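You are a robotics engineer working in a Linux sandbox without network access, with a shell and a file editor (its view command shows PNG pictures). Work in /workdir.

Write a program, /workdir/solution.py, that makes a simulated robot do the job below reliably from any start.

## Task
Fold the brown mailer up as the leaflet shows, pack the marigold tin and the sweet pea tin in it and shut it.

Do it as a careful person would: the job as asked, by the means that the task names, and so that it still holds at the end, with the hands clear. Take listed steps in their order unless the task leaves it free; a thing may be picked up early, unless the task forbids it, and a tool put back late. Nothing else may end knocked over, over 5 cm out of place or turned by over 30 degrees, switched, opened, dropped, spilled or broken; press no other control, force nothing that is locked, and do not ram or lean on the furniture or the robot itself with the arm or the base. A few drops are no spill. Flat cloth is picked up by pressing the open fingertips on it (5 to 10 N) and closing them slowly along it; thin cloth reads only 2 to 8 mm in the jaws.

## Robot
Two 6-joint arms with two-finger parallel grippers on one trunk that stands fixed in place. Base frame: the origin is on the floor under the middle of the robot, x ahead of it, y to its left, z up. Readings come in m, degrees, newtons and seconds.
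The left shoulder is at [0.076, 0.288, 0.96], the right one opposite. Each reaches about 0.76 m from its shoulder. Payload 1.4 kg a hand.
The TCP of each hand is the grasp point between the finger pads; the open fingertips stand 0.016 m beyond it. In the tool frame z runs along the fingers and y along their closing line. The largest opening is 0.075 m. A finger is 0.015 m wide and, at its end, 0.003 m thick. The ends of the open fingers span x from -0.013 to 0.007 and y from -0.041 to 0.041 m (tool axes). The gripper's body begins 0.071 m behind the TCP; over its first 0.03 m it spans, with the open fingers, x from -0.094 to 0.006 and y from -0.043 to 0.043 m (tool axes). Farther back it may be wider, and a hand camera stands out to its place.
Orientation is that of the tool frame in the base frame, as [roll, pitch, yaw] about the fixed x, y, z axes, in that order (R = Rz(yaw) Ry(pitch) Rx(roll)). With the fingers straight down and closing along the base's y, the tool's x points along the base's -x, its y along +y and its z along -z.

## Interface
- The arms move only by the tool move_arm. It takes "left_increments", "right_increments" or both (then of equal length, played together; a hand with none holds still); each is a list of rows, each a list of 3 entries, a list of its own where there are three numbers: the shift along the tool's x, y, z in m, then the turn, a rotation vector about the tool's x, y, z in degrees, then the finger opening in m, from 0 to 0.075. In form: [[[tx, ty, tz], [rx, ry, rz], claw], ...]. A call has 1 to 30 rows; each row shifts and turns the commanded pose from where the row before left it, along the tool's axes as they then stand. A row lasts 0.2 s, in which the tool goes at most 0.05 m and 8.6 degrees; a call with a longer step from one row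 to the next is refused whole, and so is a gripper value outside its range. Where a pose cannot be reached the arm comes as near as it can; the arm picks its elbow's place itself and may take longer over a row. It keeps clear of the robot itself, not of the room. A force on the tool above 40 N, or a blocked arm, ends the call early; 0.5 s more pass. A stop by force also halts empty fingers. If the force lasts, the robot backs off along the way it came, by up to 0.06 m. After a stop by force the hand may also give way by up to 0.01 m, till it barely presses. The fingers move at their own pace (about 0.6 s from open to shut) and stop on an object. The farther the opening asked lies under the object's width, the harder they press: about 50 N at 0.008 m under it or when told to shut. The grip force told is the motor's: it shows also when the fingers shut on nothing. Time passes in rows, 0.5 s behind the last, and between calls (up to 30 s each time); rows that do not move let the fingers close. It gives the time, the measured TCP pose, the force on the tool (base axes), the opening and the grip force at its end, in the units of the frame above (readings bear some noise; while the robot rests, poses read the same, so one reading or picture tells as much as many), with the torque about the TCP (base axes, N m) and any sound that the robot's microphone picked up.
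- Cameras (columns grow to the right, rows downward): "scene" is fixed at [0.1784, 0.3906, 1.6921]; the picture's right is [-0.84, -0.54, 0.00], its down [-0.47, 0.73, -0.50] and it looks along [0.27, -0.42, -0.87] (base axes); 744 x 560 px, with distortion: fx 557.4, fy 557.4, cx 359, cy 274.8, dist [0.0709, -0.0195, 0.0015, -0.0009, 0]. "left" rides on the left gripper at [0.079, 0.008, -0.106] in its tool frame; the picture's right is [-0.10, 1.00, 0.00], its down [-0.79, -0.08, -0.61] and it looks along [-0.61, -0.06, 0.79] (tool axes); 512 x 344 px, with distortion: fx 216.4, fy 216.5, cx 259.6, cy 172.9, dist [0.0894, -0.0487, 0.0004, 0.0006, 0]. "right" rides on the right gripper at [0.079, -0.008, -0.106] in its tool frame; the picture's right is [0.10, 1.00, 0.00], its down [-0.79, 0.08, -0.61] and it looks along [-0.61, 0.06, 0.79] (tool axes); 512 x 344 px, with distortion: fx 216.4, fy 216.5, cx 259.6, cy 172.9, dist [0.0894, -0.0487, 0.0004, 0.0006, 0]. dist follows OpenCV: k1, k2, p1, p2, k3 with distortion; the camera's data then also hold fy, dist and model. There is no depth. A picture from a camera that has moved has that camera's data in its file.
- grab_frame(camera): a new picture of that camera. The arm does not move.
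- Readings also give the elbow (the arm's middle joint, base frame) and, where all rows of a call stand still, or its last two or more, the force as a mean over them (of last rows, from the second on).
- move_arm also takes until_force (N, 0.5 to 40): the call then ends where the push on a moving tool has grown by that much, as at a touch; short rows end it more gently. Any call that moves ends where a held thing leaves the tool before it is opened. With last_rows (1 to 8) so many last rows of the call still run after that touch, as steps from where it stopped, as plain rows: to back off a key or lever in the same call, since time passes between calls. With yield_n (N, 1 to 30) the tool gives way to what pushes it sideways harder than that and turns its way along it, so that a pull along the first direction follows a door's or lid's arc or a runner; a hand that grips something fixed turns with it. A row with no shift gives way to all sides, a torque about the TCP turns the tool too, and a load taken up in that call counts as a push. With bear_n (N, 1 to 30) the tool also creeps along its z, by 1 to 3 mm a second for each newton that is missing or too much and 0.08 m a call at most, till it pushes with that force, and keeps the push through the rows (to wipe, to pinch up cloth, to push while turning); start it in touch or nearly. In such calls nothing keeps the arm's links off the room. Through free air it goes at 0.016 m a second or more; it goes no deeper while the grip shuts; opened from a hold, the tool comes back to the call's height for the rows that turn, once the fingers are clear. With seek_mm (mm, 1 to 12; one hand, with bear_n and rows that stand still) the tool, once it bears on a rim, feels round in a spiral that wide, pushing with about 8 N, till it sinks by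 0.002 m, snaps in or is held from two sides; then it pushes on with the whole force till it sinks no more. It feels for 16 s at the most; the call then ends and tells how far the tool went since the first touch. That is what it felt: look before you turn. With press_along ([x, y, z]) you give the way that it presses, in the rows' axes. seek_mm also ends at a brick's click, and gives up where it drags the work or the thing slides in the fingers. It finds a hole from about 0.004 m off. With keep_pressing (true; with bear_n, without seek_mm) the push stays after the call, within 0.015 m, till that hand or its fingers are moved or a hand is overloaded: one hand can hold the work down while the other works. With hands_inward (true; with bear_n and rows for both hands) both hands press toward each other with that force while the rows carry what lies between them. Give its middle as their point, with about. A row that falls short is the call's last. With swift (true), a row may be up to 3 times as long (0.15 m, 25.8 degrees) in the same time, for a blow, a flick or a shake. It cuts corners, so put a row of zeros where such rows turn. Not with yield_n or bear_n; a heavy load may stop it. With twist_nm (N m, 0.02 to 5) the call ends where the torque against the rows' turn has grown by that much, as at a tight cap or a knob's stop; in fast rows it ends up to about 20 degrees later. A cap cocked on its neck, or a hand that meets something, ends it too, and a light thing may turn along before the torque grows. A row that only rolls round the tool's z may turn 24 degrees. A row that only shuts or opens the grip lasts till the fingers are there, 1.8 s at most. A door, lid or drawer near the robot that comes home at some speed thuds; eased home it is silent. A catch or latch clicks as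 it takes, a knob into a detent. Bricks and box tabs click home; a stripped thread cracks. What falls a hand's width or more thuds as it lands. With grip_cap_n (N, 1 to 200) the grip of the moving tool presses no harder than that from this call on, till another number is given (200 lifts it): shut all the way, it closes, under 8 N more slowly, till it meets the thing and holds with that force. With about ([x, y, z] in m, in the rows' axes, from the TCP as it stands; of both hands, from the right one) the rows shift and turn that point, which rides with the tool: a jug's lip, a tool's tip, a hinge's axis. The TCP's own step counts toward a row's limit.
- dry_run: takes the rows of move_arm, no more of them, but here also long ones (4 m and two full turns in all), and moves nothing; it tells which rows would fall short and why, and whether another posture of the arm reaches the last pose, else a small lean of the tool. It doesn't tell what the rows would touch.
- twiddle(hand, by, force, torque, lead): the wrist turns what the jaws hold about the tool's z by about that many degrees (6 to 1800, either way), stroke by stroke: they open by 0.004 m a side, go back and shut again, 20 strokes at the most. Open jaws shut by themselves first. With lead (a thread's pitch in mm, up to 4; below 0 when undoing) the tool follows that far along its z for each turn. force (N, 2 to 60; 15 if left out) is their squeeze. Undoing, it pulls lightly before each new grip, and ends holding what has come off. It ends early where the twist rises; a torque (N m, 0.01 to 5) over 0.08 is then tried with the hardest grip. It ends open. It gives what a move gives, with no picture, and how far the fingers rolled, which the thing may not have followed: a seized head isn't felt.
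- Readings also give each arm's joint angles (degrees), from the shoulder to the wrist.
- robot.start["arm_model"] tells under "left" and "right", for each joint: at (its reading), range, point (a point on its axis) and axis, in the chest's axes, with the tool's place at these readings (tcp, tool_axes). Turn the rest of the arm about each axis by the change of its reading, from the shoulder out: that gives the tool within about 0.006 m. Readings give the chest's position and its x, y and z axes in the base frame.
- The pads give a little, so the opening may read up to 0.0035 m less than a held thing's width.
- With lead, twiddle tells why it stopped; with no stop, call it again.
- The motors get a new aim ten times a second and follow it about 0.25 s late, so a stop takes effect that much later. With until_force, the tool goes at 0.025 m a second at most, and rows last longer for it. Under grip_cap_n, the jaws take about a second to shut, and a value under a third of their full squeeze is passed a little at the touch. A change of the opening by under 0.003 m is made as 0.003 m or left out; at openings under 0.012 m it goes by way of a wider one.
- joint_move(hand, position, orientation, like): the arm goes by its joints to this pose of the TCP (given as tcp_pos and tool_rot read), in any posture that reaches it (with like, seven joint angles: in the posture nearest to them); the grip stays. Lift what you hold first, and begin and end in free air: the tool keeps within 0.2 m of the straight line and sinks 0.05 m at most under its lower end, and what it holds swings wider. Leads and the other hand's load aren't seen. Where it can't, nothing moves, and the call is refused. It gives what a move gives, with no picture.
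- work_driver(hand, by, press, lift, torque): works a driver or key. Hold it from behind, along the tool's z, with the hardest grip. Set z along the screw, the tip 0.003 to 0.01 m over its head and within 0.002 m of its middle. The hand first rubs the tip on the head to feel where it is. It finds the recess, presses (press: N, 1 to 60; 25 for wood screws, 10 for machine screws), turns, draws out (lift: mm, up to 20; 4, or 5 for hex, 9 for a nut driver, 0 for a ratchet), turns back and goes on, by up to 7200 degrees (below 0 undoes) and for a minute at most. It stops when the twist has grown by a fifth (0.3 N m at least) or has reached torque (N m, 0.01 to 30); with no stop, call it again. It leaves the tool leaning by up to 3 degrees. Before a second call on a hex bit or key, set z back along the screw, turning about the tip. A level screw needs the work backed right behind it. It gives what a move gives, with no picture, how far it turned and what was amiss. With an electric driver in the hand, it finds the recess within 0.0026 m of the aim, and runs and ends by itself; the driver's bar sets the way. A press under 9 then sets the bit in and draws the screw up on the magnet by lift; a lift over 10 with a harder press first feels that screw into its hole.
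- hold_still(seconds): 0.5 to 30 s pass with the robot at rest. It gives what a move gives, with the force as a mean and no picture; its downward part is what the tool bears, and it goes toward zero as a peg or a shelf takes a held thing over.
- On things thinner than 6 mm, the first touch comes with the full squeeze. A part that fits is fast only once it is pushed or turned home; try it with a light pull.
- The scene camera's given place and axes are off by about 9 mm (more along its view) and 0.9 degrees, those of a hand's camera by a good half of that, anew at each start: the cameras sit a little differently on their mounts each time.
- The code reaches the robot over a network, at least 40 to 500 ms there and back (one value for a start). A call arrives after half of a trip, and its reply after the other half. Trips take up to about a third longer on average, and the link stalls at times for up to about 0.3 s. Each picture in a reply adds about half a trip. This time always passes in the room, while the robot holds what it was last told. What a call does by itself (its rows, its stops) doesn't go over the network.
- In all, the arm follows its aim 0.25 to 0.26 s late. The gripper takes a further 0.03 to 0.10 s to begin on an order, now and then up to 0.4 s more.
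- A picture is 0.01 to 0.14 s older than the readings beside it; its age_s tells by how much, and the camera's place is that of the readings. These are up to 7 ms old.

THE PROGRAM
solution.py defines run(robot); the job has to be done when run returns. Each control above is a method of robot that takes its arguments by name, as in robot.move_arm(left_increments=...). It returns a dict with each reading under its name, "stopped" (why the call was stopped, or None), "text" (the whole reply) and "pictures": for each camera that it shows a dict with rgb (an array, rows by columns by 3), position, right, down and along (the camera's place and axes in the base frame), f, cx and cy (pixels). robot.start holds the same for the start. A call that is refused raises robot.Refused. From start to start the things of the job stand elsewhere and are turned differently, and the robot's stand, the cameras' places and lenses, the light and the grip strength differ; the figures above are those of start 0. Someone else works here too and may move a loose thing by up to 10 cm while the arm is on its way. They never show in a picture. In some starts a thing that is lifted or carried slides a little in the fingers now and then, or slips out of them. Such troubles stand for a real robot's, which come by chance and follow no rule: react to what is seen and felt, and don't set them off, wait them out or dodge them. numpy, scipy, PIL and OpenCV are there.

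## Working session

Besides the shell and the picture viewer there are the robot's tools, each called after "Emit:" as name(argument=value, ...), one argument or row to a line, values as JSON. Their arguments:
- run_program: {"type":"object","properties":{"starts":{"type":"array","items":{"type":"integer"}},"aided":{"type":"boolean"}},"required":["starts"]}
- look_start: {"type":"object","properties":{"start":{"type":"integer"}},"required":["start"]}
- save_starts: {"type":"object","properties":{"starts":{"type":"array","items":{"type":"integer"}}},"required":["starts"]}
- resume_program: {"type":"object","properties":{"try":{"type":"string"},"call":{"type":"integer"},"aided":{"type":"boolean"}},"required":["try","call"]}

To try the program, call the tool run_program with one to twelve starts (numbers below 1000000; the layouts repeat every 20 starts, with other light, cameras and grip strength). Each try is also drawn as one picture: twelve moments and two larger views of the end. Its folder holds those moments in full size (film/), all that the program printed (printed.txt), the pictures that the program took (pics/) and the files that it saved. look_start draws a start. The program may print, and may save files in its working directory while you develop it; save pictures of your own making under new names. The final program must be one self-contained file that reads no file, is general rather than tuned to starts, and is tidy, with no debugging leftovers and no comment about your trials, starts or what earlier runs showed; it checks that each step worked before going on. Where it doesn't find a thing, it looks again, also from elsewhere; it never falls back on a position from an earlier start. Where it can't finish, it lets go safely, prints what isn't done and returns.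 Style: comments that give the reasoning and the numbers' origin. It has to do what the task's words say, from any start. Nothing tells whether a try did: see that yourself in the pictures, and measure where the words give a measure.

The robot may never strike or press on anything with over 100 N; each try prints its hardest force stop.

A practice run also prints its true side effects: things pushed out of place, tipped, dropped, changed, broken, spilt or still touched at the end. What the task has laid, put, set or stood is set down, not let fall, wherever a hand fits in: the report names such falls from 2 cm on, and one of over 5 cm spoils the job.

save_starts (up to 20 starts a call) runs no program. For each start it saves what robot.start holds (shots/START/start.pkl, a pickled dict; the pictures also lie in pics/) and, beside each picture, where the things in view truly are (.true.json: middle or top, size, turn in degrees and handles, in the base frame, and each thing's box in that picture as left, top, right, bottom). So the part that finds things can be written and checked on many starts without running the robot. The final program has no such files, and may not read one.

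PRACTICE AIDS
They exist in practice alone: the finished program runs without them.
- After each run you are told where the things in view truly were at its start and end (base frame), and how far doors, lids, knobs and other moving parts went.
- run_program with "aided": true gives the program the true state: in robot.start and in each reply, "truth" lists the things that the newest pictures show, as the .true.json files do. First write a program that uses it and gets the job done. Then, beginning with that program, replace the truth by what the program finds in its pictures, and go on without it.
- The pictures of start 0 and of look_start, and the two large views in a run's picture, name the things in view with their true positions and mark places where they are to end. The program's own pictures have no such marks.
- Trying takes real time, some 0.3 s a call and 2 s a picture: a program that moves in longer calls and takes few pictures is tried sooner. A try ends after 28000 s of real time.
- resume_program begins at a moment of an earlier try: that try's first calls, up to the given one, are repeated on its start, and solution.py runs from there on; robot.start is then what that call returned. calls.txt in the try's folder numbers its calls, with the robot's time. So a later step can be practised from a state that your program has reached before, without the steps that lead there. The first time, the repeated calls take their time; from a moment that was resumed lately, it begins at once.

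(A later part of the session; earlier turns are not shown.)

```bash
cd /workdir; wc -l src/*.py; diff -r /tmp/src101 src -x y_ck.py | head -300
```

```text
   117 src/a_geom.py
    93 src/a_hand.py
   327 src/b_arm.py
   116 src/c_model.py
    90 src/d_cam.py
   185 src/d_fit.py
    54 src/e_flat.py
    67 src/e_state.py
    92 src/e_things.py
   215 src/f_plan.py
   393 src/g_strokes.py
   177 src/h_bench.py
   104 src/i_steps.py
   110 src/l_watch.py
   181 src/l_xsurvey.py
   170 src/m_mover.py
   195 src/n_job.py
   171 src/o_run.py
    16 src/pre.py
    13 src/t1.py
    19 src/t2.py
    19 src/t3.py
     2 src/t4.py
    43 src/x_dev.py
     2 src/y_ck.py
    95 src/z1.py
  3066 total
diff -r -x y_ck.py /tmp/src101/d_cam.py src/d_cam.py
50a51,55
>         # Overexposure cuts off red and then green, which leaves card a faint yellow. That is made up to card's colour.
>         yellow = np.maximum(green - blue - max(cast[0] - cast[1], 0), 0)
>         more = (smooth[..., 1] > 248) * np.clip(0.25 - yellow, 0, 6 * yellow)
>         green = green + more
>         red = np.maximum(red, (smooth[..., 0] > 248) * (green + 0.72 * (yellow + more)))
diff -r -x y_ck.py /tmp/src101/g_strokes.py src/g_strokes.py
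88,89c88,89
<     rise = [wall_key("front", FRONT, along, *row) for row in blend([(47, 5, WEDGE), (46, 35, WEDGE), (42, 65, 50)], 4)]
<     return Stroke(leanings(FRONT, range(-30, 31, 10)), **wedge_runs(vec(along, -105.4, 0), FRONT), rise=rise,
---
>     rise = [wall_key("front", FRONT, along, *row) for row in blend([(44, 8, WEDGE), (42, 35, WEDGE), (40, 65, 50)], 4)]
>     return Stroke(leanings(FRONT, range(-30, 31, 10)), **wedge_runs(vec(along, -105.4, 0), FRONT, 8), rise=rise,
136c136
< def square_stroke(name, angles):
---
> def square_stroke(name, angles, sides=(-1, 1), press=3):
146c146
<     spots = lambda further: [u * X - further * (out + 0.4 * Z) for u in (-84, 84)]
---
>     spots = lambda further: [84 * side * X - further * (out + 0.4 * Z) for side in sides]
150c150
<                   right=[key(angle, press=3) for angle in np.linspace(now, 95, 5)[1:]],
---
>                   press=[key(angle, press=press) for angle in np.linspace(now, 95, 5)[1:]],
255,257c255,258
<     give = np.interp(rest, (0, 35), (24, 14))      # the lid yields by some 25 degrees before a fresh crease does
<     sweep = blend([(rest, 28, 48, 0, 36), (max(rest, 35), 31, 50, give, 40), (max(rest, 65), 32, 52, give - 2, 45),
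<                    (100, 31, 52, give / 3, 46), (125, 29, 44, 0, 44)], 3)
---
>     # The lid yields by some 25 degrees before a fresh crease does, and by more if it leans far back.
>     give = np.interp(rest, (0, 35), (24, 14)) + np.interp(lid, (-14, -8), (5, 0))
>     sweep = blend([(rest, 28, 48, 0, 29), (max(rest, 35), 32, 50, give, 34), (max(rest, 65), 34, 52, give - 2, 42),
>                    (100, 32, 52, give / 3, 46), (125, 29, 44, 0, 44)], 3)
261c262
<     above, near = (key(rest, 28, 48, 0, 36, 18, touching=False) for _ in range(2))
---
>     above, near = (key(rest, 28, 48, 0, 29, 18, touching=False) for _ in range(2))
333a335
>     A hand that lags draws the lid 7 degrees lower than planned, and from 62 on the edge would catch on the wall.
342c344,345
<     bend = blend([(lid, tuck, 6), (low, tuck + 13, 5), (low + 2, max(tuck + 20, 85), 3), (low + 3, 130, 1)], 4)
---
>     bend = blend([(lid, tuck, 6), (low, tuck + 13, 5), (low + 2, max(tuck + 20, 85), 3),
>                   (min(low + 3, 48), 130, 1)], 4)
diff -r -x y_ck.py /tmp/src101/h_bench.py src/h_bench.py
47c47
<         else:
---
>         if "press" in self.stroke.runs:
diff -r -x y_ck.py /tmp/src101/i_steps.py src/i_steps.py
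38c38,40
<     return Step(angles, roll_stroke(side, angles), side_hold(side))
---
>     """A back wall that does not stay square by itself is held so, by its ear on the other side."""
>     hold = side_hold(side) if angles["back"] > 80 else square_stroke("back", angles, [-side_of(side)], 10)
>     return Step(angles, roll_stroke(side, angles), hold)
diff -r -x y_ck.py /tmp/src101/l_watch.py src/l_watch.py
98c98
<     def aim_at_box(self, grip):
---
>     def aim_at_box(self, grip, holder=None):
101c101,102
<         expected, view = Shape(self.box, self.angles), self.look(grip.arm.hand)
---
>         held = holder.stroke.keys[-1].angles if holder else {}
>         expected, view = Shape(self.box, {**self.angles, **held}), self.look(grip.arm.hand)
diff -r -x y_ck.py /tmp/src101/m_mover.py src/m_mover.py
169c169
<         self.aim_at_box(grip)
---
>         self.aim_at_box(grip, holder)
diff -r -x y_ck.py /tmp/src101/n_job.py src/n_job.py
70d69
<         grip.play("right")
188,190c187,193
<         key = grip.stroke.runs["bend"][-1]
<         more = np.clip(grip.lag(key) @ BACK - 3, 0, 8) * BACK
<         grip.play([onward.varied(more) for onward in [key, key, *grip.stroke.runs["sink"]]], step=5)
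---
>         key, more = grip.stroke.runs["bend"][-1], 0 * BACK
>         for allowed in (3, 7, 7):
>             lag = grip.lag(key) @ BACK
>             if lag > allowed:
>                 more = more + min(lag - 3, 7) * BACK
>                 grip.play([key.varied(more)], step=3)
>         grip.play([onward.varied(more) for onward in grip.stroke.runs["sink"]], step=5)
diff -r -x y_ck.py /tmp/src101/o_run.py src/o_run.py
106c106,107
<         least = 86.5 - len(self.tried[f"square the {wall} wall"])
---
>         tries = len(self.tried[f"square the {wall} wall"])
>         least = 55 if wall == "back" and tries > 3 else 86.5 - tries        # see `roll_step`
diff -r -x y_ck.py /tmp/src101/z1.py src/z1.py
49c49
<     def aim_at_box(B,grip):
---
>     def aim_at_box(B,grip,holder=None):
51c51
<         e,bad=B.event('aim',lambda:Job.aim_at_box(B,grip)); d=haul(placement(e['box']),placement(B.box)); e['seen']=grip.seen
---
>         e,bad=B.event('aim',lambda:Job.aim_at_box(B,grip,holder)); d=haul(placement(e['box']),placement(B.box)); e['seen']=grip.seen
```

```bash
cd /workdir; cat /tmp/q13.py; cat src/f_plan.py
```

```text
exec(open('/workdir/dev/st.py').read())
import time,sys
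for run in sys.argv[1:]:
    S=pickle.load(open(rdir(run)+'/states.pkl','rb')); n=[k for k in sorted(S) if 'square the back' in pickle.loads(S[k])['obj']['task']][-1]
    B=job_at(run,n,int(run.split('start')[1])%20); B.angles.update(side_angles('left',48,10,15),back=68,front=89); t=time.time(); st=roll_step('left',B.angles); o=[]
    for B.leeway in (0,5,12):
        ch=st.chart(BOXES,B)
        try: bp=B.best_place(st,ch,[]); p=st.plan(placed(*bp[0]),B); bp=ints(bp[0])+':%.0f'%bp[1]+' holder %s %.0f'%(p[2].arm.hand,np.degrees(np.arccos(-p[2].G[2,2])))
        except NoWay: bp=None
        o.append((round(ch.max()),bp))
        if bp: break
    print(run,n,ints(placement(B.box)),ints([B.angles[k] for k in('back','lid','tuck','front')]),o,'%.0fs'%(time.time()-t),flush=True)


# ---- Planning strokes ----


class Thing:
    """Something that stands on the table, as a block with rounded corners, whose sides may lean back."""

    def __init__(self, place, half, radius, height, lean=0):
        self.place, self.half, self.radius, self.height, self.lean = place, half, radius, height, lean

    def beside(self, points):
        local = (points[..., :2] - self.place[:2, 3]) @ self.place[:2, :2]
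        out = abs(local) - self.half
        return np.linalg.norm(np.maximum(out, 0), axis=-1) + np.minimum(out.max(-1), 0) - self.radius

    def distance(self, points):
        up = points[..., 2] - TABLE
        return np.maximum(self.beside(points) + self.lean * up, up - self.height)


def room_among(things, poses, points):
    """For each pose, how far the points that ride on it stay from all things, up to 40 mm."""
    room, middle = np.full(len(poses), 40.0), (points.min(0) + points.max(0)) / 2
    for thing in things:
        size = np.linalg.norm(points - middle, axis=1).max()
        near = thing.distance(poses[:, :3, :3] @ middle + poses[:, :3, 3]) < size + 40
        placed_points = points @ poses[near, :3, :3].transpose(0, 2, 1) + poses[near, None, :3, 3]
        room[near] = np.minimum(room[near], thing.distance(placed_points).min(1))
    return room


def arm_room(things, arm, poses, gap):
    """The same for a hand with its wrist and forearm."""
    balls = arm.chain.balls(poses)
    return np.min([room_among(things, poses, hand_points(gap, 3))] +
                  [(thing.distance(balls) - BALLS).min(1) for thing in things], 0)


class Key:
    """A moment of a stroke, in the box's frame: the middle between the fingertips and how the hand is swung
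    about it, the opening, the force to exert, the fold angles by then, and whether the tips touch anything.
    A stroke that slides the box also says how far that has `moved` by then."""

    def __init__(self, point, swing=np.eye(3), gap=0, force=(0, 0, 0), angles=None, touching=True, moved=np.eye(4)):
        self.frame, self.gap, self.force = moved @ pose(point, swing), gap, vec(*force)
        self.angles, self.touching, self.moved = angles or {}, bool(touching), moved

    def varied(self, shift, more_force=0):
        key = copy(self)
        key.frame, key.force = pose(shift) @ self.frame, self.force + more_force
        return key

    def in_the_way(self, points, T):
        """The points that the hand, at pose T, is not meant to touch: not those at its tips or between its jaws."""
        if not self.touching:
            return points
        x, y, z = ((points - T[:3, 3]) @ T[:3, :3]).T
        at_tips = x ** 2 + (abs(y) - self.gap / 2) ** 2 + (z - 16) ** 2 < 17 ** 2
        return points[~(at_tips | (0 < self.gap < 15) & (abs(y) < 11) & (z > -60))]


def grasp(R, shift=(0, 0, 0)):
    """The tool's pose in a key's frame, set so that the lowest corner of the 10 x 5 mm tips is on its level."""
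    return pose(shift + (5 * abs(R[2, 0]) + 2.3 * abs(R[2, 1])) * Z - 16 * R[:, 2], R)


def leanings(out, leans, cost=0.15, shifts=((0, 0, 0),)):
    """Grasps that close along `out`, each with its cost: the less it leans, the better."""
    least = min(map(np.linalg.norm, shifts))
    return [(grasp(jaws(out, 0, lean, spin), shift), cost * abs(lean) + 0.03 * (np.linalg.norm(shift) - least))
            for lean in leans for spin in (0, 180) for shift in shifts]


def pointings(tilts, shifts=((0, 0, 0),), cost=0.1):
    """Grasps for shut fingers that only press, and so may come from any side."""
    return [(grasp(jaws(turn(Z, way) @ X, tilt, 0, spin), shift), cost * tilt + 0.03 * np.linalg.norm(shift))
            for tilt in tilts for way in range(0, 360, 15 if tilt else 45) for spin in range(0, 360 if tilt else 45, 45)
            for shift in shifts]


NO_GO = -99.0


def merit_of(slack, room):
    """Up to 12 degrees of slack in the joints and 12 mm of room count; under 1 and 3 it is not tried."""
    return np.where((slack >= 1) & (room >= 3), np.minimum(slack, 12) + np.minimum(room, 12) - 12, NO_GO)


class Stroke:
    """What a hand does in one go: named runs of keys, and the grasps that might do for them."""

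    def __init__(self, grasps, **runs):
        self.grasps, self.costs = np.array([G for G, _ in grasps]), np.array([cost for _, cost in grasps])
        self.runs = runs
        self.keys = [key for run in runs.values() for key in run]
        self.checked = self.keys[:1] + [key for run in runs.values() for key in run[(len(run) - 1) % 3::3]]

    def among(self, angles):
        """Notes where the card stands at each key, given the folds that the stroke leaves alone."""
        cards, rims = ([apply(key.moved, card_points({**angles, **key.angles}, points)) for key in self.checked]
                       for points in (GRIDS, RIMS))
        self.raised = [points[points[:, 2] > 4] for points in cards]      # what lies flat counts as table
        self.rim = thinned(np.vstack(rims), 8)
        return self

    def reach(self, arm, boxes, bench, usable, keys):
        """The slack and the room among other things, for each place of the box and each usable grasp."""
        slack, room = np.full((2, len(boxes), len(self.grasps)), NO_GO)
        place, which = np.nonzero(np.broadcast_to(usable, slack.shape))
        least, roll = np.full(len(place), 99.0), None
        for key in keys:
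            poses = boxes[place] @ key.frame @ self.grasps[which]
            now = arm.slack(poses, boxes[place, :3, :3] @ key.force)
            before, roll = roll, arm.chain.rough(poses)[0][:, 5]
            if before is not None:
                now[abs(roll - before) > 150] = NO_GO       # the roll would jump from one end of its range to the other
            if key.touching and key.frame[2, 3] < 4:
                now[poses[:, 0, 3] < bench.edge + 15 + key.gap / 2] = NO_GO     # there is no table under the tips
            least = np.minimum(least, now)
            place, which, roll, least = (part[least >= 1] for part in (place, which, roll, least))
        slack[place, which], room[place, which] = least, 40
        for key in self.checked:
            around = arm_room(bench.things.values(), arm, boxes[place] @ key.frame @ self.grasps[which], key.gap)
            room[place, which] = np.minimum(room[place, which], around - 6)     # their places are less sure
            place, which = (part[around >= 9] for part in (place, which))
        return slack, room

    def room(self, G, leeway, arm=None, box=None, busy=()):
        """How far a grasp keeps from table and card, and from `busy`: the card and the arm that the other hand moves.
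        Card gives when it is grazed, so it may be allowed some leeway."""
        least, other, busy = 12, busy[2:], list(zip(busy, (leeway, 0)))
        if any(hand_clearance(self.keys[2].frame @ G, 0, points[::8]) + spare < 3 for points, spare in busy):
            return 0        # most grasps fail this quick test already
        for key, own in zip(self.checked, self.raised):
            T = key.frame @ G
            balls, least = arm and arm.balls_in(box, T), min(least, apply(T, HAND_CORNERS[:-1])[:, 2].min())
            for points, spare in [(own, leeway)] + busy * key.touching:
                least = min(least, hand_clearance(T, key.gap, key.in_the_way(points, T)) + spare)
                if arm:
                    least = min(least, wrist_clearance(balls, points, spare) + spare)
                if least < 3:
                    return least
            if other and key.touching:
                least = min(least, arms_apart((T[None], balls[None]), other))
        return least

    def chart(self, arms, boxes, bench):
        """For each arm, the merit of the best grasp at each of many places of the box."""
        card = np.array([self.room(G, bench.leeway) for G in self.grasps])
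        found = [self.reach(arm, boxes, bench, card >= 3, self.checked) for arm in arms]
        return [(merit_of(slack, np.minimum(room, card)) - self.costs).max(1) for slack, room in found]

    def choose(self, arm, box, bench, busy=(), shy=0):
        """The best grasp at one place, with its merit. `shy` is a cost per mm for keeping toward the other arm."""
        (slack,), (room,) = self.reach(arm, box[None], bench, True, self.keys)
        toward = arm.chain.sense * (box @ self.keys[-1].frame @ self.grasps @ vec(0, 0, -120, 1))[:, 1]
        shyness = shy * (toward - toward.min())
        bound, best, chosen = merit_of(slack, room) - self.costs - shyness, NO_GO, (NO_GO, None)
        for k in np.argsort(-bound):
            if bound[k] <= best + 0.5:
                break
            by_card = self.room(self.grasps[k], bench.leeway, arm, box, busy)
            merit = merit_of(slack[k], min(room[k], by_card)) - self.costs[k]
            if merit - shyness[k] > best:
                best, chosen = merit - shyness[k], (merit, self.grasps[k])
        return chosen

    def swept(self, arm, box, G):
        """All that the card passes through and all that the arm does, as points; then the arm's poses and balls."""
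        poses = np.array([key.frame @ G for key in self.checked])
        balls = arm.balls_in(box, poses)
        hand = [arm_points(T, key.gap, own) for key, T, own in zip(self.checked, poses, balls)]
        return thinned(np.vstack(self.raised)), thinned(np.vstack(hand)), poses, balls


class Step:
    """A part of the job that is done with the box in one place: one hand's stroke, while the other may hold.
    If the box cannot be moved afterwards, the place has to suit the step that comes `then` as well."""

    def __init__(self, angles, stroke, hold=None, hands=("left", "right"), then=None):
        self.stroke, self.hold, self.hands, self.then = stroke.among(angles), hold and hold.among(angles), hands, then

    def chart(self, boxes, bench):
        """A quick rating of many places. The holding hand is only asked to be able to reach the floor."""
        arms, merits = [bench.arms[hand] for hand in self.hands], np.full(len(boxes), NO_GO)
        free = bench.margin(boxes, self.stroke.rim) > 15
        ratings = self.stroke.chart(arms, boxes[free], bench)
        for arm, rating in zip(arms, ratings) if self.hold else ():
            far = np.linalg.norm(boxes[free, :2, 3] - arm.partner.chain.points[0, :2], axis=1)
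            rating -= np.interp(far, (480, 620, 680), (0, 6, 99))
        merits[free] = np.max(ratings, 0)
        return np.minimum(merits, self.then.chart(boxes, bench)) if self.then else merits

    def plan(self, box, bench, margin=6):
        """(merit, grip for the stroke, grip for the holding hand) at one place, or None."""
        plans, following = [], self.then.plan(box, bench) if self.then else (np.inf,)
        if not following or bench.margin(box[None], self.stroke.rim)[0] <= margin:
            return None
        for arm in map(bench.arms.get, self.hands):
            tried = None
            for shy in (0, 0.04, 0.2):
                merit, G = self.stroke.choose(arm, box, bench, shy=shy)
                if G is None or np.array_equal(G, tried):
                    continue
                grip, tried = Grip(bench, arm, self.stroke, G), G
                if not self.hold:
                    plans.append((min(merit, following[0]), grip, None))
                    break
                held, H = self.hold.choose(arm.partner, box, bench, self.stroke.swept(arm, box, G))
                if H is not None:
                    plans.append((min(merit, held + 6), grip, Grip(bench, arm.partner, self.hold, H)))
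                if held > 0:
                    break
        return max(plans, key=lambda plan: plan[0], default=None)
```

```bash
cd /workdir; sed -n 125,250p src/g_strokes.py; cat src/i_steps.py | sed -n 1,104p
```

```text
    rest = angles.get(name, 0)
    flare_away = [(grasp(jaws(turn(Z, -side * spin) @ (side * Y))), abs(spin - 30) / 10) for spin in (15, 30, 45)]
    return Stroke(leanings(side * X, range(-10, 11, 5), 0.2) if wall > 0 else flare_away,
                  above=[key(42, rest - 22, rest, height=72, touching=False)],
                  near=[key(40, rest - 22, rest, touching=False)],
                  over=[key(38, a, a + 10, 15 + 0.15 * a) for a in np.linspace(rest, 168, 15)],
                  back=[key(38, a, max(a + 10, 85)) for a in np.linspace(153, 55, 7)],
                  away=[key(55, 50, 85, height=h, touching=False) for h in (30, 75)])


def square_stroke(name, angles, sides=(-1, 1), press=3):
    """Folding the ears tips their wall outward, and they then stand too high for a side flap to roll over them.
    So the jaws take one of them by its faces, and turn it with the wall till it stands on the floor."""
    out, now = FRONT if name == "front" else BACK, min(angles[name], 88)

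    def key(angle, height=28, gap=CARD, press=0, **more):
        swing = tilted(out, 90 - angle)
        return Key(53.5 * out + swing @ (height * Z - 27 * out), swing, gap, -press * Z, {name: min(angle, 90)}, **more)

    # Toward the ear's tip, the hand has more room by the lid.
    spots = lambda further: [84 * side * X - further * (out + 0.4 * Z) for side in sides]
    grasps = [(G, cost + further / 4) for further in (0, 6, 12)
              for G, cost in leanings(X, range(-64, 65, 4), 0.1, spots(further))]
    return Stroke(grasps, above=[key(now, 75, 30, touching=False)], near=[key(now, gap=30)], shut=[key(now)],
                  press=[key(angle, press=press) for angle in np.linspace(now, 95, 5)[1:]],
                  away=[key(90, height, 30, touching=height < 50) for height in (28, 75)])


def side_angles(side, outer, top, inner):
    """Once a side flap is upright, it holds the ears square, and they hold the front and back wall."""
    held = dict.fromkeys(("front", "back", f"{side} front ear", f"{side} back ear"), 90) if outer >= 90 else {}
    return {**held, f"{side} outer": min(outer, 90), f"{side} top": top, f"{side} inner": inner}


def flap_key(side, radius, outer, top, inner, tilt, gap=0, off=0, **more):
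    """The inner fingertip on the side flap's last panel, or `off` it."""
    out, angles = side_of(side) * X, side_angles(side, outer, top, inner)
    point, way = on_panel(f"{side} inner", {**angles, f"{side} outer": outer}, out[0] * (142.7 + radius), 0, 1.2 + off)
    swing, force = tilted(out, tilt), (off == 0) * way * (35 + 0.25 * inner) / radius
    return Key(point + swing @ out * (gap + FINGER) / 2, swing, gap, force, angles, **more)


def side_grasps(side):
    return leanings(side_of(side) * X, range(-48, 49, 6), 0.1, [(0, v, 0) for v in (-20, -10, 0, 10, 20)])


def flap_stroke(side):
    """Raises the side flap until the outer wall stands against the ears. Let go, it sinks back to about 50 degrees."""
    out, sunk = side_of(side) * X, (50, 14, 14)
    rise = blend([(41, 0, 0, 12, WEDGE), (41, 25, 6, 17, WEDGE), (41, 60, 16, 26, 45), (38, 95, 30, 30, 30)], 5)
    return Stroke(side_grasps(side), **wedge_runs(193 * out, out, 9), rise=[flap_key(side, *row) for row in rise],
                  back=[flap_key(side, *row, off=2) for row in blend([rise[-1], (35, *sunk, 35)], 5)],
                  away=[flap_key(side, r, *sunk, 35, off=25, touching=False) for r in (35, 60)])


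def upright(side, angles):
    """Whether a side stands, with its inner wall hanging down inside the box."""
    outer, top, inner = (angles.get(f"{side} {part}", 0) for part in ("outer", "top", "inner"))
    return outer > 80 and outer + top + inner > 235


def roll_stroke(side, angles):
    """The inner of two open fingers rolls the flap over the ears. The jaws come down astride the wall, which takes
    the inner wall down. Shut lightly and slid down the wall, they drag its tabs into the floor's slots.

    The two upper creases are only 5 mm apart, and the softer one takes most of the fold. If that is the second, the
    inner wall hangs 3 mm too high to latch, and the flap springs out again and stays hooked. Then the outer finger
    raises the wall, and the other one's pad first presses the ridge flat, with the 20 N that so short a lever needs.
    If the side stands and only its tabs have missed their slots, the jaws come straight down.
    """
    out, (outer, top, inner) = side_of(side) * X, (angles[f"{side} {part}"] for part in ("outer", "top", "inner"))

    def astride(height, gap, top, inner, down=0):
        """The outer finger lies along the wall's outer face, at u = 86.5."""
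        folds = side_angles(side, 90, top, inner)
        return Key((86.5 - gap / 2) * out + height * Z, gap=gap, force=-down * Z, angles=folds)

    def propping(outer, tilt, gap, hook, height=40, down=0, back=0, **more):
        """The outer fingertip so high up the outer wall, or drawn `back` from it."""
        swing, folds = tilted(out, tilt), side_angles(side, outer, hook / 2, hook / 2)
        point, way = on_panel(f"{side} outer", folds, out[0] * (85.7 + height), 0, 1.2 + (back > 0) * 6)
        middle = point + swing @ (back * Z - (gap + FINGER) / 2 * out)
        return Key(middle, swing, gap, (back == 0) * 3 * way - down * Z, folds, **more)

    if upright(side, angles):
        first = dict(above=[Key(66.5 * out + 105 * Z, gap=40, touching=False)],
                     near=[astride(65, 40, top, inner)], over=[astride(50, 40, top, inner)])
    elif top + inner < HOOKED:
        now = min(outer, 88), top, inner
        over = blend([(27, *now, 30), (27, 92, 28, 24, 20), (27, 92, 48, 42, 5), (28, 92, 58, 52, 0)], 5)
        first = dict(above=[flap_key(side, 70, *now, 30, 46, 25, touching=False)],
                     near=[flap_key(side, 27, *now, 30, 46, 18, touching=False)],
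                     over=[flap_key(side, *row, 46) for row in over])
    else:
        now, hook = min(outer, 88), partial(max, top + inner)
        over = blend([(now, WEDGE, 75, hook(0), 40, 0), (90, WEDGE, 75, hook(0), 40, 0), (90, 62, 31, hook(80), 36, 0),
                      (90, 62, 31, 120, 20, 0), (90, 62, 31, 120, 20, 22), (90, 62, 31, 120, 26, 0),
                      (90, 30, 34, 120, 40, 0), (90, 8, 39, 120, 40, 0)], 3)
        first = dict(above=[propping(now, WEDGE, 75, hook(0), back=55, touching=False)],
                     near=[propping(now, WEDGE, 75, hook(0), back=1)], over=[propping(*row) for row in over])
    done = side_angles(side, 90, 90, 90)
    return Stroke(side_grasps(side), **first,
                  down=[astride(32, 40, 66, 62, 2), astride(15, 37, 74, 70, 2)],
                  shut=[astride(h, gap, 94 - 0.55 * gap, 94.5 - 0.65 * gap)
                        for h, gap in ((15, 27), (24, 17), (27, 7))],
                  home=[astride(h, 6.5, 90, 90, down) for h, down in ((25, 10), (21, 14))],
                  away=[Key(83.3 * out + h * Z, gap=30, angles=done, touching=h < 50) for h in (22, 75)])


def home_stroke(side):
    """Shut fingertips, set with their width across a side wall, press on its top."""
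    key = lambda height, **more: Key(vec(83.3 * side_of(side), 0, 53.5 + height), **more)
    grasps = leanings(BACK, range(-24, 25, 8), 0.3, [(0, v, 0) for v in (-20, -10, 0)])
    return Stroke(grasps, above=[key(50, touching=False)], near=[key(8)], press=[key(1), key(0, force=-18 * Z)],
                  away=[key(8), key(50, touching=False)])


def wing_stroke(side, angles):
    """The front one of two open fingers sweeps the wing round, low down so that the lid does not fold instead.
    Then the other finger is behind the lid, and the jaws fold the wing right over."""
    name, sign, lid = f"{side} wing", side_of(side), angles["lid"]

    def key(fold, radius, gap, give=0, height=44, off=0, **more):
        folds = {"back": 90, "lid": lid + give, name: fold}
        point, way = on_panel(name, folds, sign * (78 + radius), 105.4 + height, 1.5 + off)


# ---- The steps: each a stroke, and what the other hand holds meanwhile ----


def floor_hold(spots, tilts=range(0, 56, 11)):
    return hold_stroke(vec(0, 0, 0), [(u, v, 0) for u, v in spots], tilts)


def prise_step(name, angles):
    return Step(angles, prise_stroke(name))


def wall_step(name, angles):
    """A holding hand at 44 degrees leaves the lid leaning back by 10, which all later steps need for room."""
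    if name == "back":
        return Step(angles, back_stroke(), floor_hold(product((-35, 0, 35), (-24, -36)), [44]))
    return Step(angles, front_stroke(), floor_hold(product((-35, 0, 35), (5, 18))))


def side_hold(side):
    return floor_hold((-side_of(side) * u, v) for u in (20, 45, 65) for v in (-15, 15))


def ear_step(name, angles):
    return Step(angles, ear_stroke(name, angles), side_hold(name))


def square_step(name, angles):
    return Step(angles, square_stroke(name, angles))


def flap_step(side, angles):
    return Step(angles, flap_stroke(side), side_hold(side))


def roll_step(side, angles):
    """A back wall that does not stay square by itself is held so, by its ear on the other side."""
    hold = side_hold(side) if angles["back"] > 80 else square_stroke("back", angles, [-side_of(side)], 10)
    return Step(angles, roll_stroke(side, angles), hold)


def home_step(side, angles):
    return Step(angles, home_stroke(side))


def wing_step(side, angles):
    return Step(angles, wing_stroke(side, angles),
                floor_hold((-side_of(side) * u, v) for u in (0, 25, 50) for v in (-25, 0)))


def straighten_step(angles):
    """For when the lid has folded in place of the back wall. From 24 degrees the other way it springs back to flat."""
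    return Step(angles, tuck_stroke(angles, (58, -24, 8), (48, -8, 5)), floor_hold(product((-35, 0, 35), (-24, -36))))


def lean_step(angles):
    """For when lid or tuck have come to hang over the floor, where they are in the hands' way.
    The back wall is aimed 10 degrees inward, as it would otherwise give in place of the lid."""
    back = min(angles["back"], 90)
    return Step(angles, tuck_stroke(angles, (back + 10, -52, -5), (back + 5, -15, 8)),
                floor_hold(product((-45, 0, 45), (-36, -20))))


def tuck_step(angles):
    """The tuck must not go beyond 105 degrees: it is its spring against the front wall that keeps the lid shut.
    The lid is bent back meanwhile, which spares the wrist a wide swing and leaves room for packing."""
    return Step(angles, tuck_stroke(angles, (90, -62, 105), (90, -29, 58)), wall_carry([np.eye(4)], sides=True))


class Packing(Step):
    """Sets a tin down in the box. The hand must lean alike when it picks it up, for the tin to stay level."""

    def __init__(self, angles, name, spot, bench):
        self.angles, self.name, grasps, tin = angles, name, [], bench.things[name]
        self.arm = min(bench.arms.values(), key=lambda arm: np.linalg.norm(arm.chain.points[0] - tin.place[:3, 3]))
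        for lean in range(-27, 28, 9):
            pick = pick_stroke(tin, bench.box, all_round(tin_grasp(lean)))
            merit = merit_of(*pick.reach(self.arm, bench.box[None], self.without_tin(bench), True, pick.keys)).max()
            grasps += all_round(tin_grasp(lean), 12 * (1 - cos(lean)) + np.clip(6 - merit, 0, 30), 15)
        super().__init__(angles, tin_stroke(vec(*spot, CARD), grasps, 60, 66), hands=[self.arm.hand])

    def without_tin(self, bench):
        around = copy(bench)
        around.things = {name: thing for name, thing in bench.things.items() if name not in (self.name, "board")}
        return around

    def pick(self, put, box, bench):
        """The merit and the grasp for taking the tin, given the grip that is to put it down."""
        stroke = pick_stroke(bench.things[self.name], box, all_round(put.chosen)).among(self.angles)
        return stroke.choose(self.arm, box, self.without_tin(bench))

    def plan(self, box, bench, margin=6):
        plan = super().plan(box, bench, margin)
        merit = self.pick(plan[1], box, bench)[0] if plan else NO_GO
        return (min(plan[0], merit + 3), *plan[1:]) if merit > NO_GO / 2 else None


def lower_step(angles):
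    return Step(angles, lower_stroke(angles), then=lid_step({**angles, "lid": 26}))


def lid_step(angles):
    return Step(angles, lid_stroke(angles), stop_stroke())
```

```bash
cd /workdir; cat src/m_mover.py; cat src/o_run.py
```

```text
# ---- Bringing the box to where the arms can work on it ----

PLACES = np.array(list(product(range(225, 560, 25), range(-30, 451, 30), range(-180, 180, 15))), float)
BOXES = np.array([placed(*place) for place in PLACES])
# Where a hand may press the blank, as long as the wall that the spot hangs on lies flat.
DRAG_SPOTS = [(None, 115, 0), (None, 50, -35), ("front", 105, -75), ("back", 105, 75),
              ("back", 50, 130), ("back", 50, 190)]
MOVE_COST = 7       # so much merit is given up rather than move the box
GOOD_ENOUGH = 1.5   # some 7 degrees of slack and 7 mm of room


def arc(place, other):
    """The box's poses on the even curve from one place to another, on which it turns about a fixed pole."""
    *chord, swing = turned_near(other, place) - place
    parts = np.linspace(0, 1, int(haul(place, other) / 14) + 2)[1:]
    lengths = parts * np.sinc(parts * swing / 360) / np.sinc(swing / 360)
    shifts = lengths[:, None] * (turn(Z, (parts - 1) * swing / 2) @ vec(*chord, 0))
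    return pose(vec(*place[:2], TABLE) + shifts, turn(Z, place[2] + parts * swing))


class Mover(Surveyor):
    """The arms cannot point back at their shoulders, so the box has to be turned and shifted to suit each step."""

    def __init__(self, robot):
        super().__init__(robot)
        self.charts, self.worker = {}, self.arms["left"]
        self.tried = defaultdict(list)      # for each task, where the box lay at each attempt

    def outlook(self, tasks):
        """What each place is worth for these tasks to come, if the box is moved whenever that pays."""
        worth = np.zeros(len(PLACES))
        for task in reversed(tasks):
            if task.name not in self.charts:
                self.charts[task.name] = task.step(task.before).chart(BOXES, self)
            worth += self.charts[task.name] - self.charts[task.name].max()
            worth = np.maximum(worth - worth.max(), -MOVE_COST)
        return worth

    def margin_now(self):
        return self.margin(self.box[None], card_points(self.angles, RIMS))[0]

    def way_to(self, goal):
        """The first leg of a free way for the box, which may go round one corner; None if there is no such way."""
        now, card = placement(self.box), thinned(card_points(self.angles, RIMS), 8)
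        margin = min(15, self.margin_now() - 2)
        corners = PLACES[self.margin(BOXES, card) > 15]
        for corner in [goal, *corners[np.argsort(haul(corners, now) + haul(corners, goal))[:600]]]:
            way = np.vstack([arc(now, corner), arc(corner, goal)])
            if haul(now, corner) > 5 and self.margin(way, card).min() > margin:
                return list(inverse(self.box) @ arc(now, corner))
        return None

    def best_place(self, step, chart, later):
        worth = chart - chart.max() + self.outlook(later) - haul(PLACES, placement(self.box)) / 150
        if self.angles.get("back", 0) < 70:     # it takes both hands to fetch a flat blank back
            for arm in self.arms.values():
                worth -= np.interp(cdist(PLACES[:, :2], arm.chain.points[:1, :2])[:, 0], (620, 760), (0, 8))
        for _ in range(25):
            k = worth.argmax()
            if chart[k] <= NO_GO / 2:
                break
            plan = step.plan(BOXES[k], self)
            if plan and plan[0] > chart[k] - 4 and self.way_to(PLACES[k]):
                return PLACES[k], plan[0]
            worth[haul(PLACES, PLACES[k]) < 50] -= 3       # its neighbours are likely to fail alike
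            worth[k] = -np.inf
        raise NoWay("there is no place for the box where the arms can work on it")

    def arrange(self, task, later):
        """Where no plan keeps well clear of the card, one that grazes it has to do."""
        for self.leeway in (0, 5):
            with suppress(NoWay):
                return self.bring_to_hand(task, later)
        self.leeway = 12
        return self.bring_to_hand(task, later)

    def bring_to_hand(self, task, later):
        """Returns the grips for a task, once the box lies where it can be done, and not where it has failed twice."""
        goal, promised = None, np.inf
        shunned = lambda places: sum(8 * (haul(places, place) < 70) for place in self.tried[task.name][1:])
        for slides in range(10):
            step, now = task.step(self.angles), placement(self.box)
            margin = min(6, self.margin_now() - 5)      # no worse than it lies
            chart, plan = step.chart(BOXES, self) - shunned(PLACES), step.plan(self.box, self, margin)
            arrived = goal is not None and haul(now, goal) < 25
            wanted = min(chart.max() - MOVE_COST, GOOD_ENOUGH, promised - 3) - slides / 2
            if plan and (arrived or plan[0] - shunned(now) > wanted):
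                return plan[1:]
            try:
                if goal is None or arrived:
                    goal, promised = self.best_place(step, chart, later)
                self.slide_toward(goal)
            except NoWay:
                if plan:
                    return plan[1:]
                raise
        raise Trouble("the box does not get to its place")

    def drag_steps(self, way):
        """Two fingertips of one hand only skid when they try to turn the blank; so each hand takes a spot of its own.
        These are the steps for the three handiest pairs of spots. The hand with the shorter way only presses lightly,
        as the card under it brakes the turn."""
        spots = [vec(side * u, v, 0) for side in (-1, 1) for wall, u, v in DRAG_SPOTS if self.angles.get(wall, 0) < 5]
        lie = np.array([apply(T, spots) for T in (self.box, self.box @ way[-1])])
        far = [np.linalg.norm(lie[..., :2] - handy, axis=-1).max(0) ** 2 for handy in ((380, 330), (380, -330))]
        pairs = sorted((left + right, k, m) for (k, left), (m, right) in product(*map(enumerate, far))
                       if np.linalg.norm(spots[k] - spots[m]) > 190)
        lengths = np.linalg.norm(lie[1] - lie[0], axis=1) + 1
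        press = lambda own, other: 3 + 12 * lengths[own] / max(lengths[own], lengths[other])
        drag = lambda own, other: drag_stroke(way, spots[own], press(own, other))
        return [Step(self.angles, drag(k, m), drag(m, k), ["left"]) for _, k, m in pairs[:3]]

    def slide_steps(self, way):
        if self.angles.get("front", 0) > 60:
            yield Step(self.angles, wall_carry(way, len(self.locked) > 10))
        if self.angles.get("back", 0) > 70 and self.angles.get("lid", 0) < 15 and not self.packed:
            yield Step(self.angles, tuck_carry(way, self.angles))
        if self.angles.get("front", 0) <= 60:
            yield from self.drag_steps(way)

    def fetch_steps(self, goal):
        """Where the hands get no proper hold of the box, one draws it along by its floor, and it may turn as it likes:
        toward its goal, or else toward the middle of the table."""
        now, card = placement(self.box), thinned(card_points(self.angles, RIMS), 8)
        margin = min(10, self.margin_now() - 2)
        for target, length in product((goal[:2], (380, 120), (340, 160), (420, 160)), (100, 50)):
            shift = vec(*target - now[:2], 0)
            way = arc(now, now + shift * min(1, length / (np.linalg.norm(shift) + 1)))
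            if np.linalg.norm(shift) > 35 and self.margin(way, card).min() > margin:
                way = list(inverse(self.box) @ way)
                for spot in (25 * Y, -15 * Y, 45 * X, -45 * X):
                    yield way, Step(self.angles, drag_stroke(way, spot, tilts=range(0, 49, 12)))

    def slide_toward(self, goal):
        """Slides the box as far along its way as the hands can in one go."""
        way = self.way_to(goal) or []
        ways = [way[:count] for count in range(len(way), 0, -max(1, len(way) // 8))]
        choices = chain(((way, step) for way in ways for step in self.slide_steps(way)), self.fetch_steps(goal))
        margin = min(-20, self.margin_now() - 5)
        for way, step in choices:
            plan = step.plan(self.box, self, margin)
            if plan:
                break
        else:
            raise NoWay("no hand can slide the box")
        _, grip, mate = plan
        self.begin(grip, mate).take_hold()
        self.trail = [self.box] + [self.box @ T for T in way]
        if mate:
            grip.arm.move_together(zip(grip.stations("slide"), mate.stations("slide")))
            mate.let_go()
        else:
            grip.play("slide", step=20)
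        grip.let_go()
        self.box = self.box @ way[-1]
        self.inspect()

    def begin(self, grip, holder=None):
        """Brings the hands to their strokes; each checks with its own camera where the box is before it goes down."""
        self.worker = grip.arm
        self.park(grip.arm if holder else grip.arm.partner)
        if holder:
            holder.come()
            self.aim_at_box(holder)
            holder.take_hold()
        grip.come()
        self.aim_at_box(grip, holder)
        return grip


# ---- The job ----

# `done` is asked with the degrees that a fold may fall short by; `guesses` are the folds after a success and after
# usual failures; `before` are the folds at its beginning if all goes as expected.
Task = namedtuple("Task", "name done step work guesses before")
SIDES = ("left", "right")
ATTEMPTS = 8


class Job(Folder):
    """Always does the first thing that the pictures show to be still undone."""

    def __init__(self, robot):
        super().__init__(robot)
        self.tasks, self.passed, self.latest = [], set(), None
        self.list_tasks()

    def add(self, name, done, step, work, *guesses):
        before = {name: angle for task in self.tasks for guess in task.guesses[:1] for name, angle in guess.items()}
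        self.tasks.append(Task(name, done, step, work, guesses, before))

    def past(self, *limits):
        """A test for any one of some folds, or of sums of folds, being past its angle."""
        return lambda ease: any(sum(self.angles.get(name, 0) for name in names) > angle - ease
                                for *names, angle in limits)

    def closing(self):
        return bool(self.tried["lower the lid"])

    def till_closing(self, limit):
        """Wings and tuck are squeezed and hidden as the lid comes down, and are no longer judged then."""
        return lambda ease: self.closing() or self.past(limit)(ease)

    def list_tasks(self):
        """In the leaflet's order, after the four free edges have been prised off the table."""
        for name, *roots in (("left inner", "left outer"), ("right inner", "right outer"),
                             ("front", "front"), ("tuck", "back", "lid")):
            self.add(f"prise the {name} flap", self.past((name, 9), (*roots, 25)), partial(prise_step, name),
                     partial(self.prise, name), {name: 12})
        ears = lambda wall: {f"{side} {wall} ear": -38 for side in SIDES}
        wings = {f"{side} wing": 0 for side in SIDES}
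        self.add("straighten the lid", lambda ease: self.angles.get("back", 0) > 55 or self.angles.get("lid", 0) < 35,
                 straighten_step, self.bend_tuck, {"back": 26, "lid": -3, "tuck": 3})
        self.add("raise the back wall", self.past(("back", 83), ("left back ear", 15)),
                 partial(wall_step, "back"), self.raise_wall,
                 {"back": 92, "lid": -7, "tuck": 10, **wings, **ears("back")}, {"back": 16, "lid": 90, "tuck": -10})
        self.add("lean the lid back", self.lid_aside, lean_step, self.bend_tuck, {"lid": -10, "tuck": 10})
        self.add("raise the front wall", self.past(("front", 83), ("left front ear", 15)),
                 partial(wall_step, "front"), self.raise_wall, {"front": 95, **ears("front")})
        for side, wall in product(SIDES, ("back", "front")):
            name = f"{side} {wall} ear"
            self.add(f"fold the {name} in", self.past((name, 79), (f"{side} outer", 25)), partial(ear_step, name),
                     self.fold_ear, {name: 85})
        for wall in ("back", "front"):
            self.add(f"square the {wall} wall", lambda ease, wall=wall: self.square(wall), partial(square_step, wall),
                     self.square_wall, {wall: 89})
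        for side in SIDES:      # an outer wall only stays up once its inner wall has latched
            self.add(f"raise the {side} flap",
                     self.past((f"{side} outer", 30), (f"{side} top", f"{side} inner", HOOKED + 8)),
                     partial(flap_step, side), self.raise_flap, side_angles(side, 48, 10, 15))
            self.add(f"roll the {side} flap in", partial(self.rolled, side), partial(roll_step, side),
                     partial(self.roll_flap, side), side_angles(side, 90, 90, 90), side_angles(side, 55, 42, 62))
            self.add(f"press the {side} side home", partial(self.home, side), partial(home_step, side),
                     partial(self.press_home, side), side_angles(side, 90, 90, 90))
        for side in SIDES:
            self.add(f"fold the {side} wing", self.till_closing((f"{side} wing", 92)), partial(wing_step, side),
                     self.fold_wing, {f"{side} wing": 97, "lid": -5})
        self.add("bend the tuck", self.till_closing(("tuck", 42)), tuck_step, self.bend_tuck, {"lid": -23, "tuck": 49})
        for name in TINS:
            self.add(f"pack the {name}", lambda ease, name=name: name in self.packed, partial(self.packing, name),
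                     partial(self.pack, name))
        self.add("lower the lid", lambda ease: self.closing() and self.past(("lid", 15))(ease),
                 lower_step, self.lower_lid, {"lid": 26, "tuck": 50})
        self.add("shut the lid", lambda ease: self.closing() and self.past(("lid", 84))(ease), lid_step, self.shut_lid,
                 {"lid": 90, "tuck": 90, "left wing": 92, "right wing": 92}, {"lid": 50, "tuck": 60})

    def undone(self):
        """Each attempt makes a task 1 degree easier. One that has passed gets 4 more, as folds are seen to about 2."""
        ease = lambda task: len(self.tried[task.name]) + 4 * (task.name in self.passed)
        return [task for task in self.tasks if not task.done(ease(task))]

    def attempt(self, task, later):
        self.latest = task.name
        try:
            grip, holder = self.arrange(task, later)
        finally:
            self.tried[task.name].append(placement(self.box))
        self.begin(grip, holder)
        self.guesses = list(task.guesses)
        task.work(grip)
        if holder:
            holder.let_go()

    def lid_aside(self, ease):
        """Till the sides stand, a hand has to fit past the tuck's edge, and that may overhang the floor by 15 mm."""
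        if self.angles.get("back", 0) < 55 or self.closing():
            return True
        if all(map(self.stands, SIDES)):
            return self.angles["lid"] < 8 + ease
        return on_panel("tuck", {**self.angles, "back": max(self.angles["back"], 90)}, 0, 257)[0][1] > 38 - 2 * ease

    def square(self, wall):
        """A side flap only rolls over the ears and latches if their wall stands at 86 degrees; then it holds it."""
        tries = len(self.tried[f"square the {wall} wall"])
        least = 55 if wall == "back" and tries > 3 else 86.5 - tries        # see `roll_step`
        return self.angles.get(wall, 0) > least or any(map(self.stands, SIDES))

    def stands(self, side):
        return upright(side, self.angles) or side in self.clicked and self.angles.get(f"{side} outer", 0) > 80

    def home(self, side, ease):
        """A side is home when its tabs have clicked. Till then it is pressed and rolled by turns, three times over."""
        return f"{side} inner" in self.locked or len(self.tried[f"press the {side} side home"]) >= 3

    def rolled(self, side, ease):
        return self.stands(side) and (self.latest != f"press the {side} side home" or self.home(side, ease))

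    def take_stock(self):
        """A side that stands and has clicked is latched. Once both are, they hold front and back square as well."""
        # A hand that holds the box lets go last, unless it bars the other's way.
        for arm in (self.worker, self.worker.partner, self.worker):
            self.withdraw(arm)
        self.inspect()
        for side in SIDES:
            if self.stands(side) and side in self.clicked:
                both = all(f"{other} inner" in self.locked for other in SIDES if other != side)
                self.locked.update({name: 90 for name in side_angles(side, 90, 90, 90) if both or side in name})
        self.angles.update(self.locked)
        for name in TINS:
            if name not in self.things and name not in self.packed:
                self.seek_tin(name, [self.look("scene")])

    def finish(self):
        self.persist(self.survey)
        while self.undone():
            task, *later = self.undone()
            self.passed.update(earlier.name for earlier in self.tasks[:self.tasks.index(task)])
            if len(self.tried[task.name]) == ATTEMPTS:
                raise Trouble(f"{ATTEMPTS} attempts to {task.name} have failed")
            try:
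                self.attempt(task, later)
            except Trouble as trouble:
                print(f"Could not {task.name}: {trouble}.")
            self.persist(self.take_stock)

    def stand_clear(self):
        """Lowers what a hand may still hold till it rests, lets go, and takes both hands away."""
        for arm in self.arms.values():
            if len(arm.load):
                with suppress(Trouble):
                    height = apply(arm.goal(), arm.load)[:, 2].min() - TABLE
                    arm.move(raised(arm.goal(), -height), step=5, until_force=15)
                arm.load = np.zeros((0, 3))
                with suppress(Trouble):
                    arm.move(arm.pose(), 75)
            self.withdraw(arm)
        for arm in self.arms.values():
            with suppress(Trouble):
                self.park(arm)


def run(robot):
    job = Job(robot)
    try:
        job.finish()
    except (Trouble, robot.Refused) as trouble:
        print(f"Stopped: {trouble}. Not done: {', '.join(task.name for task in job.undone())}.")
    with suppress(robot.Refused):
        job.stand_clear()
```

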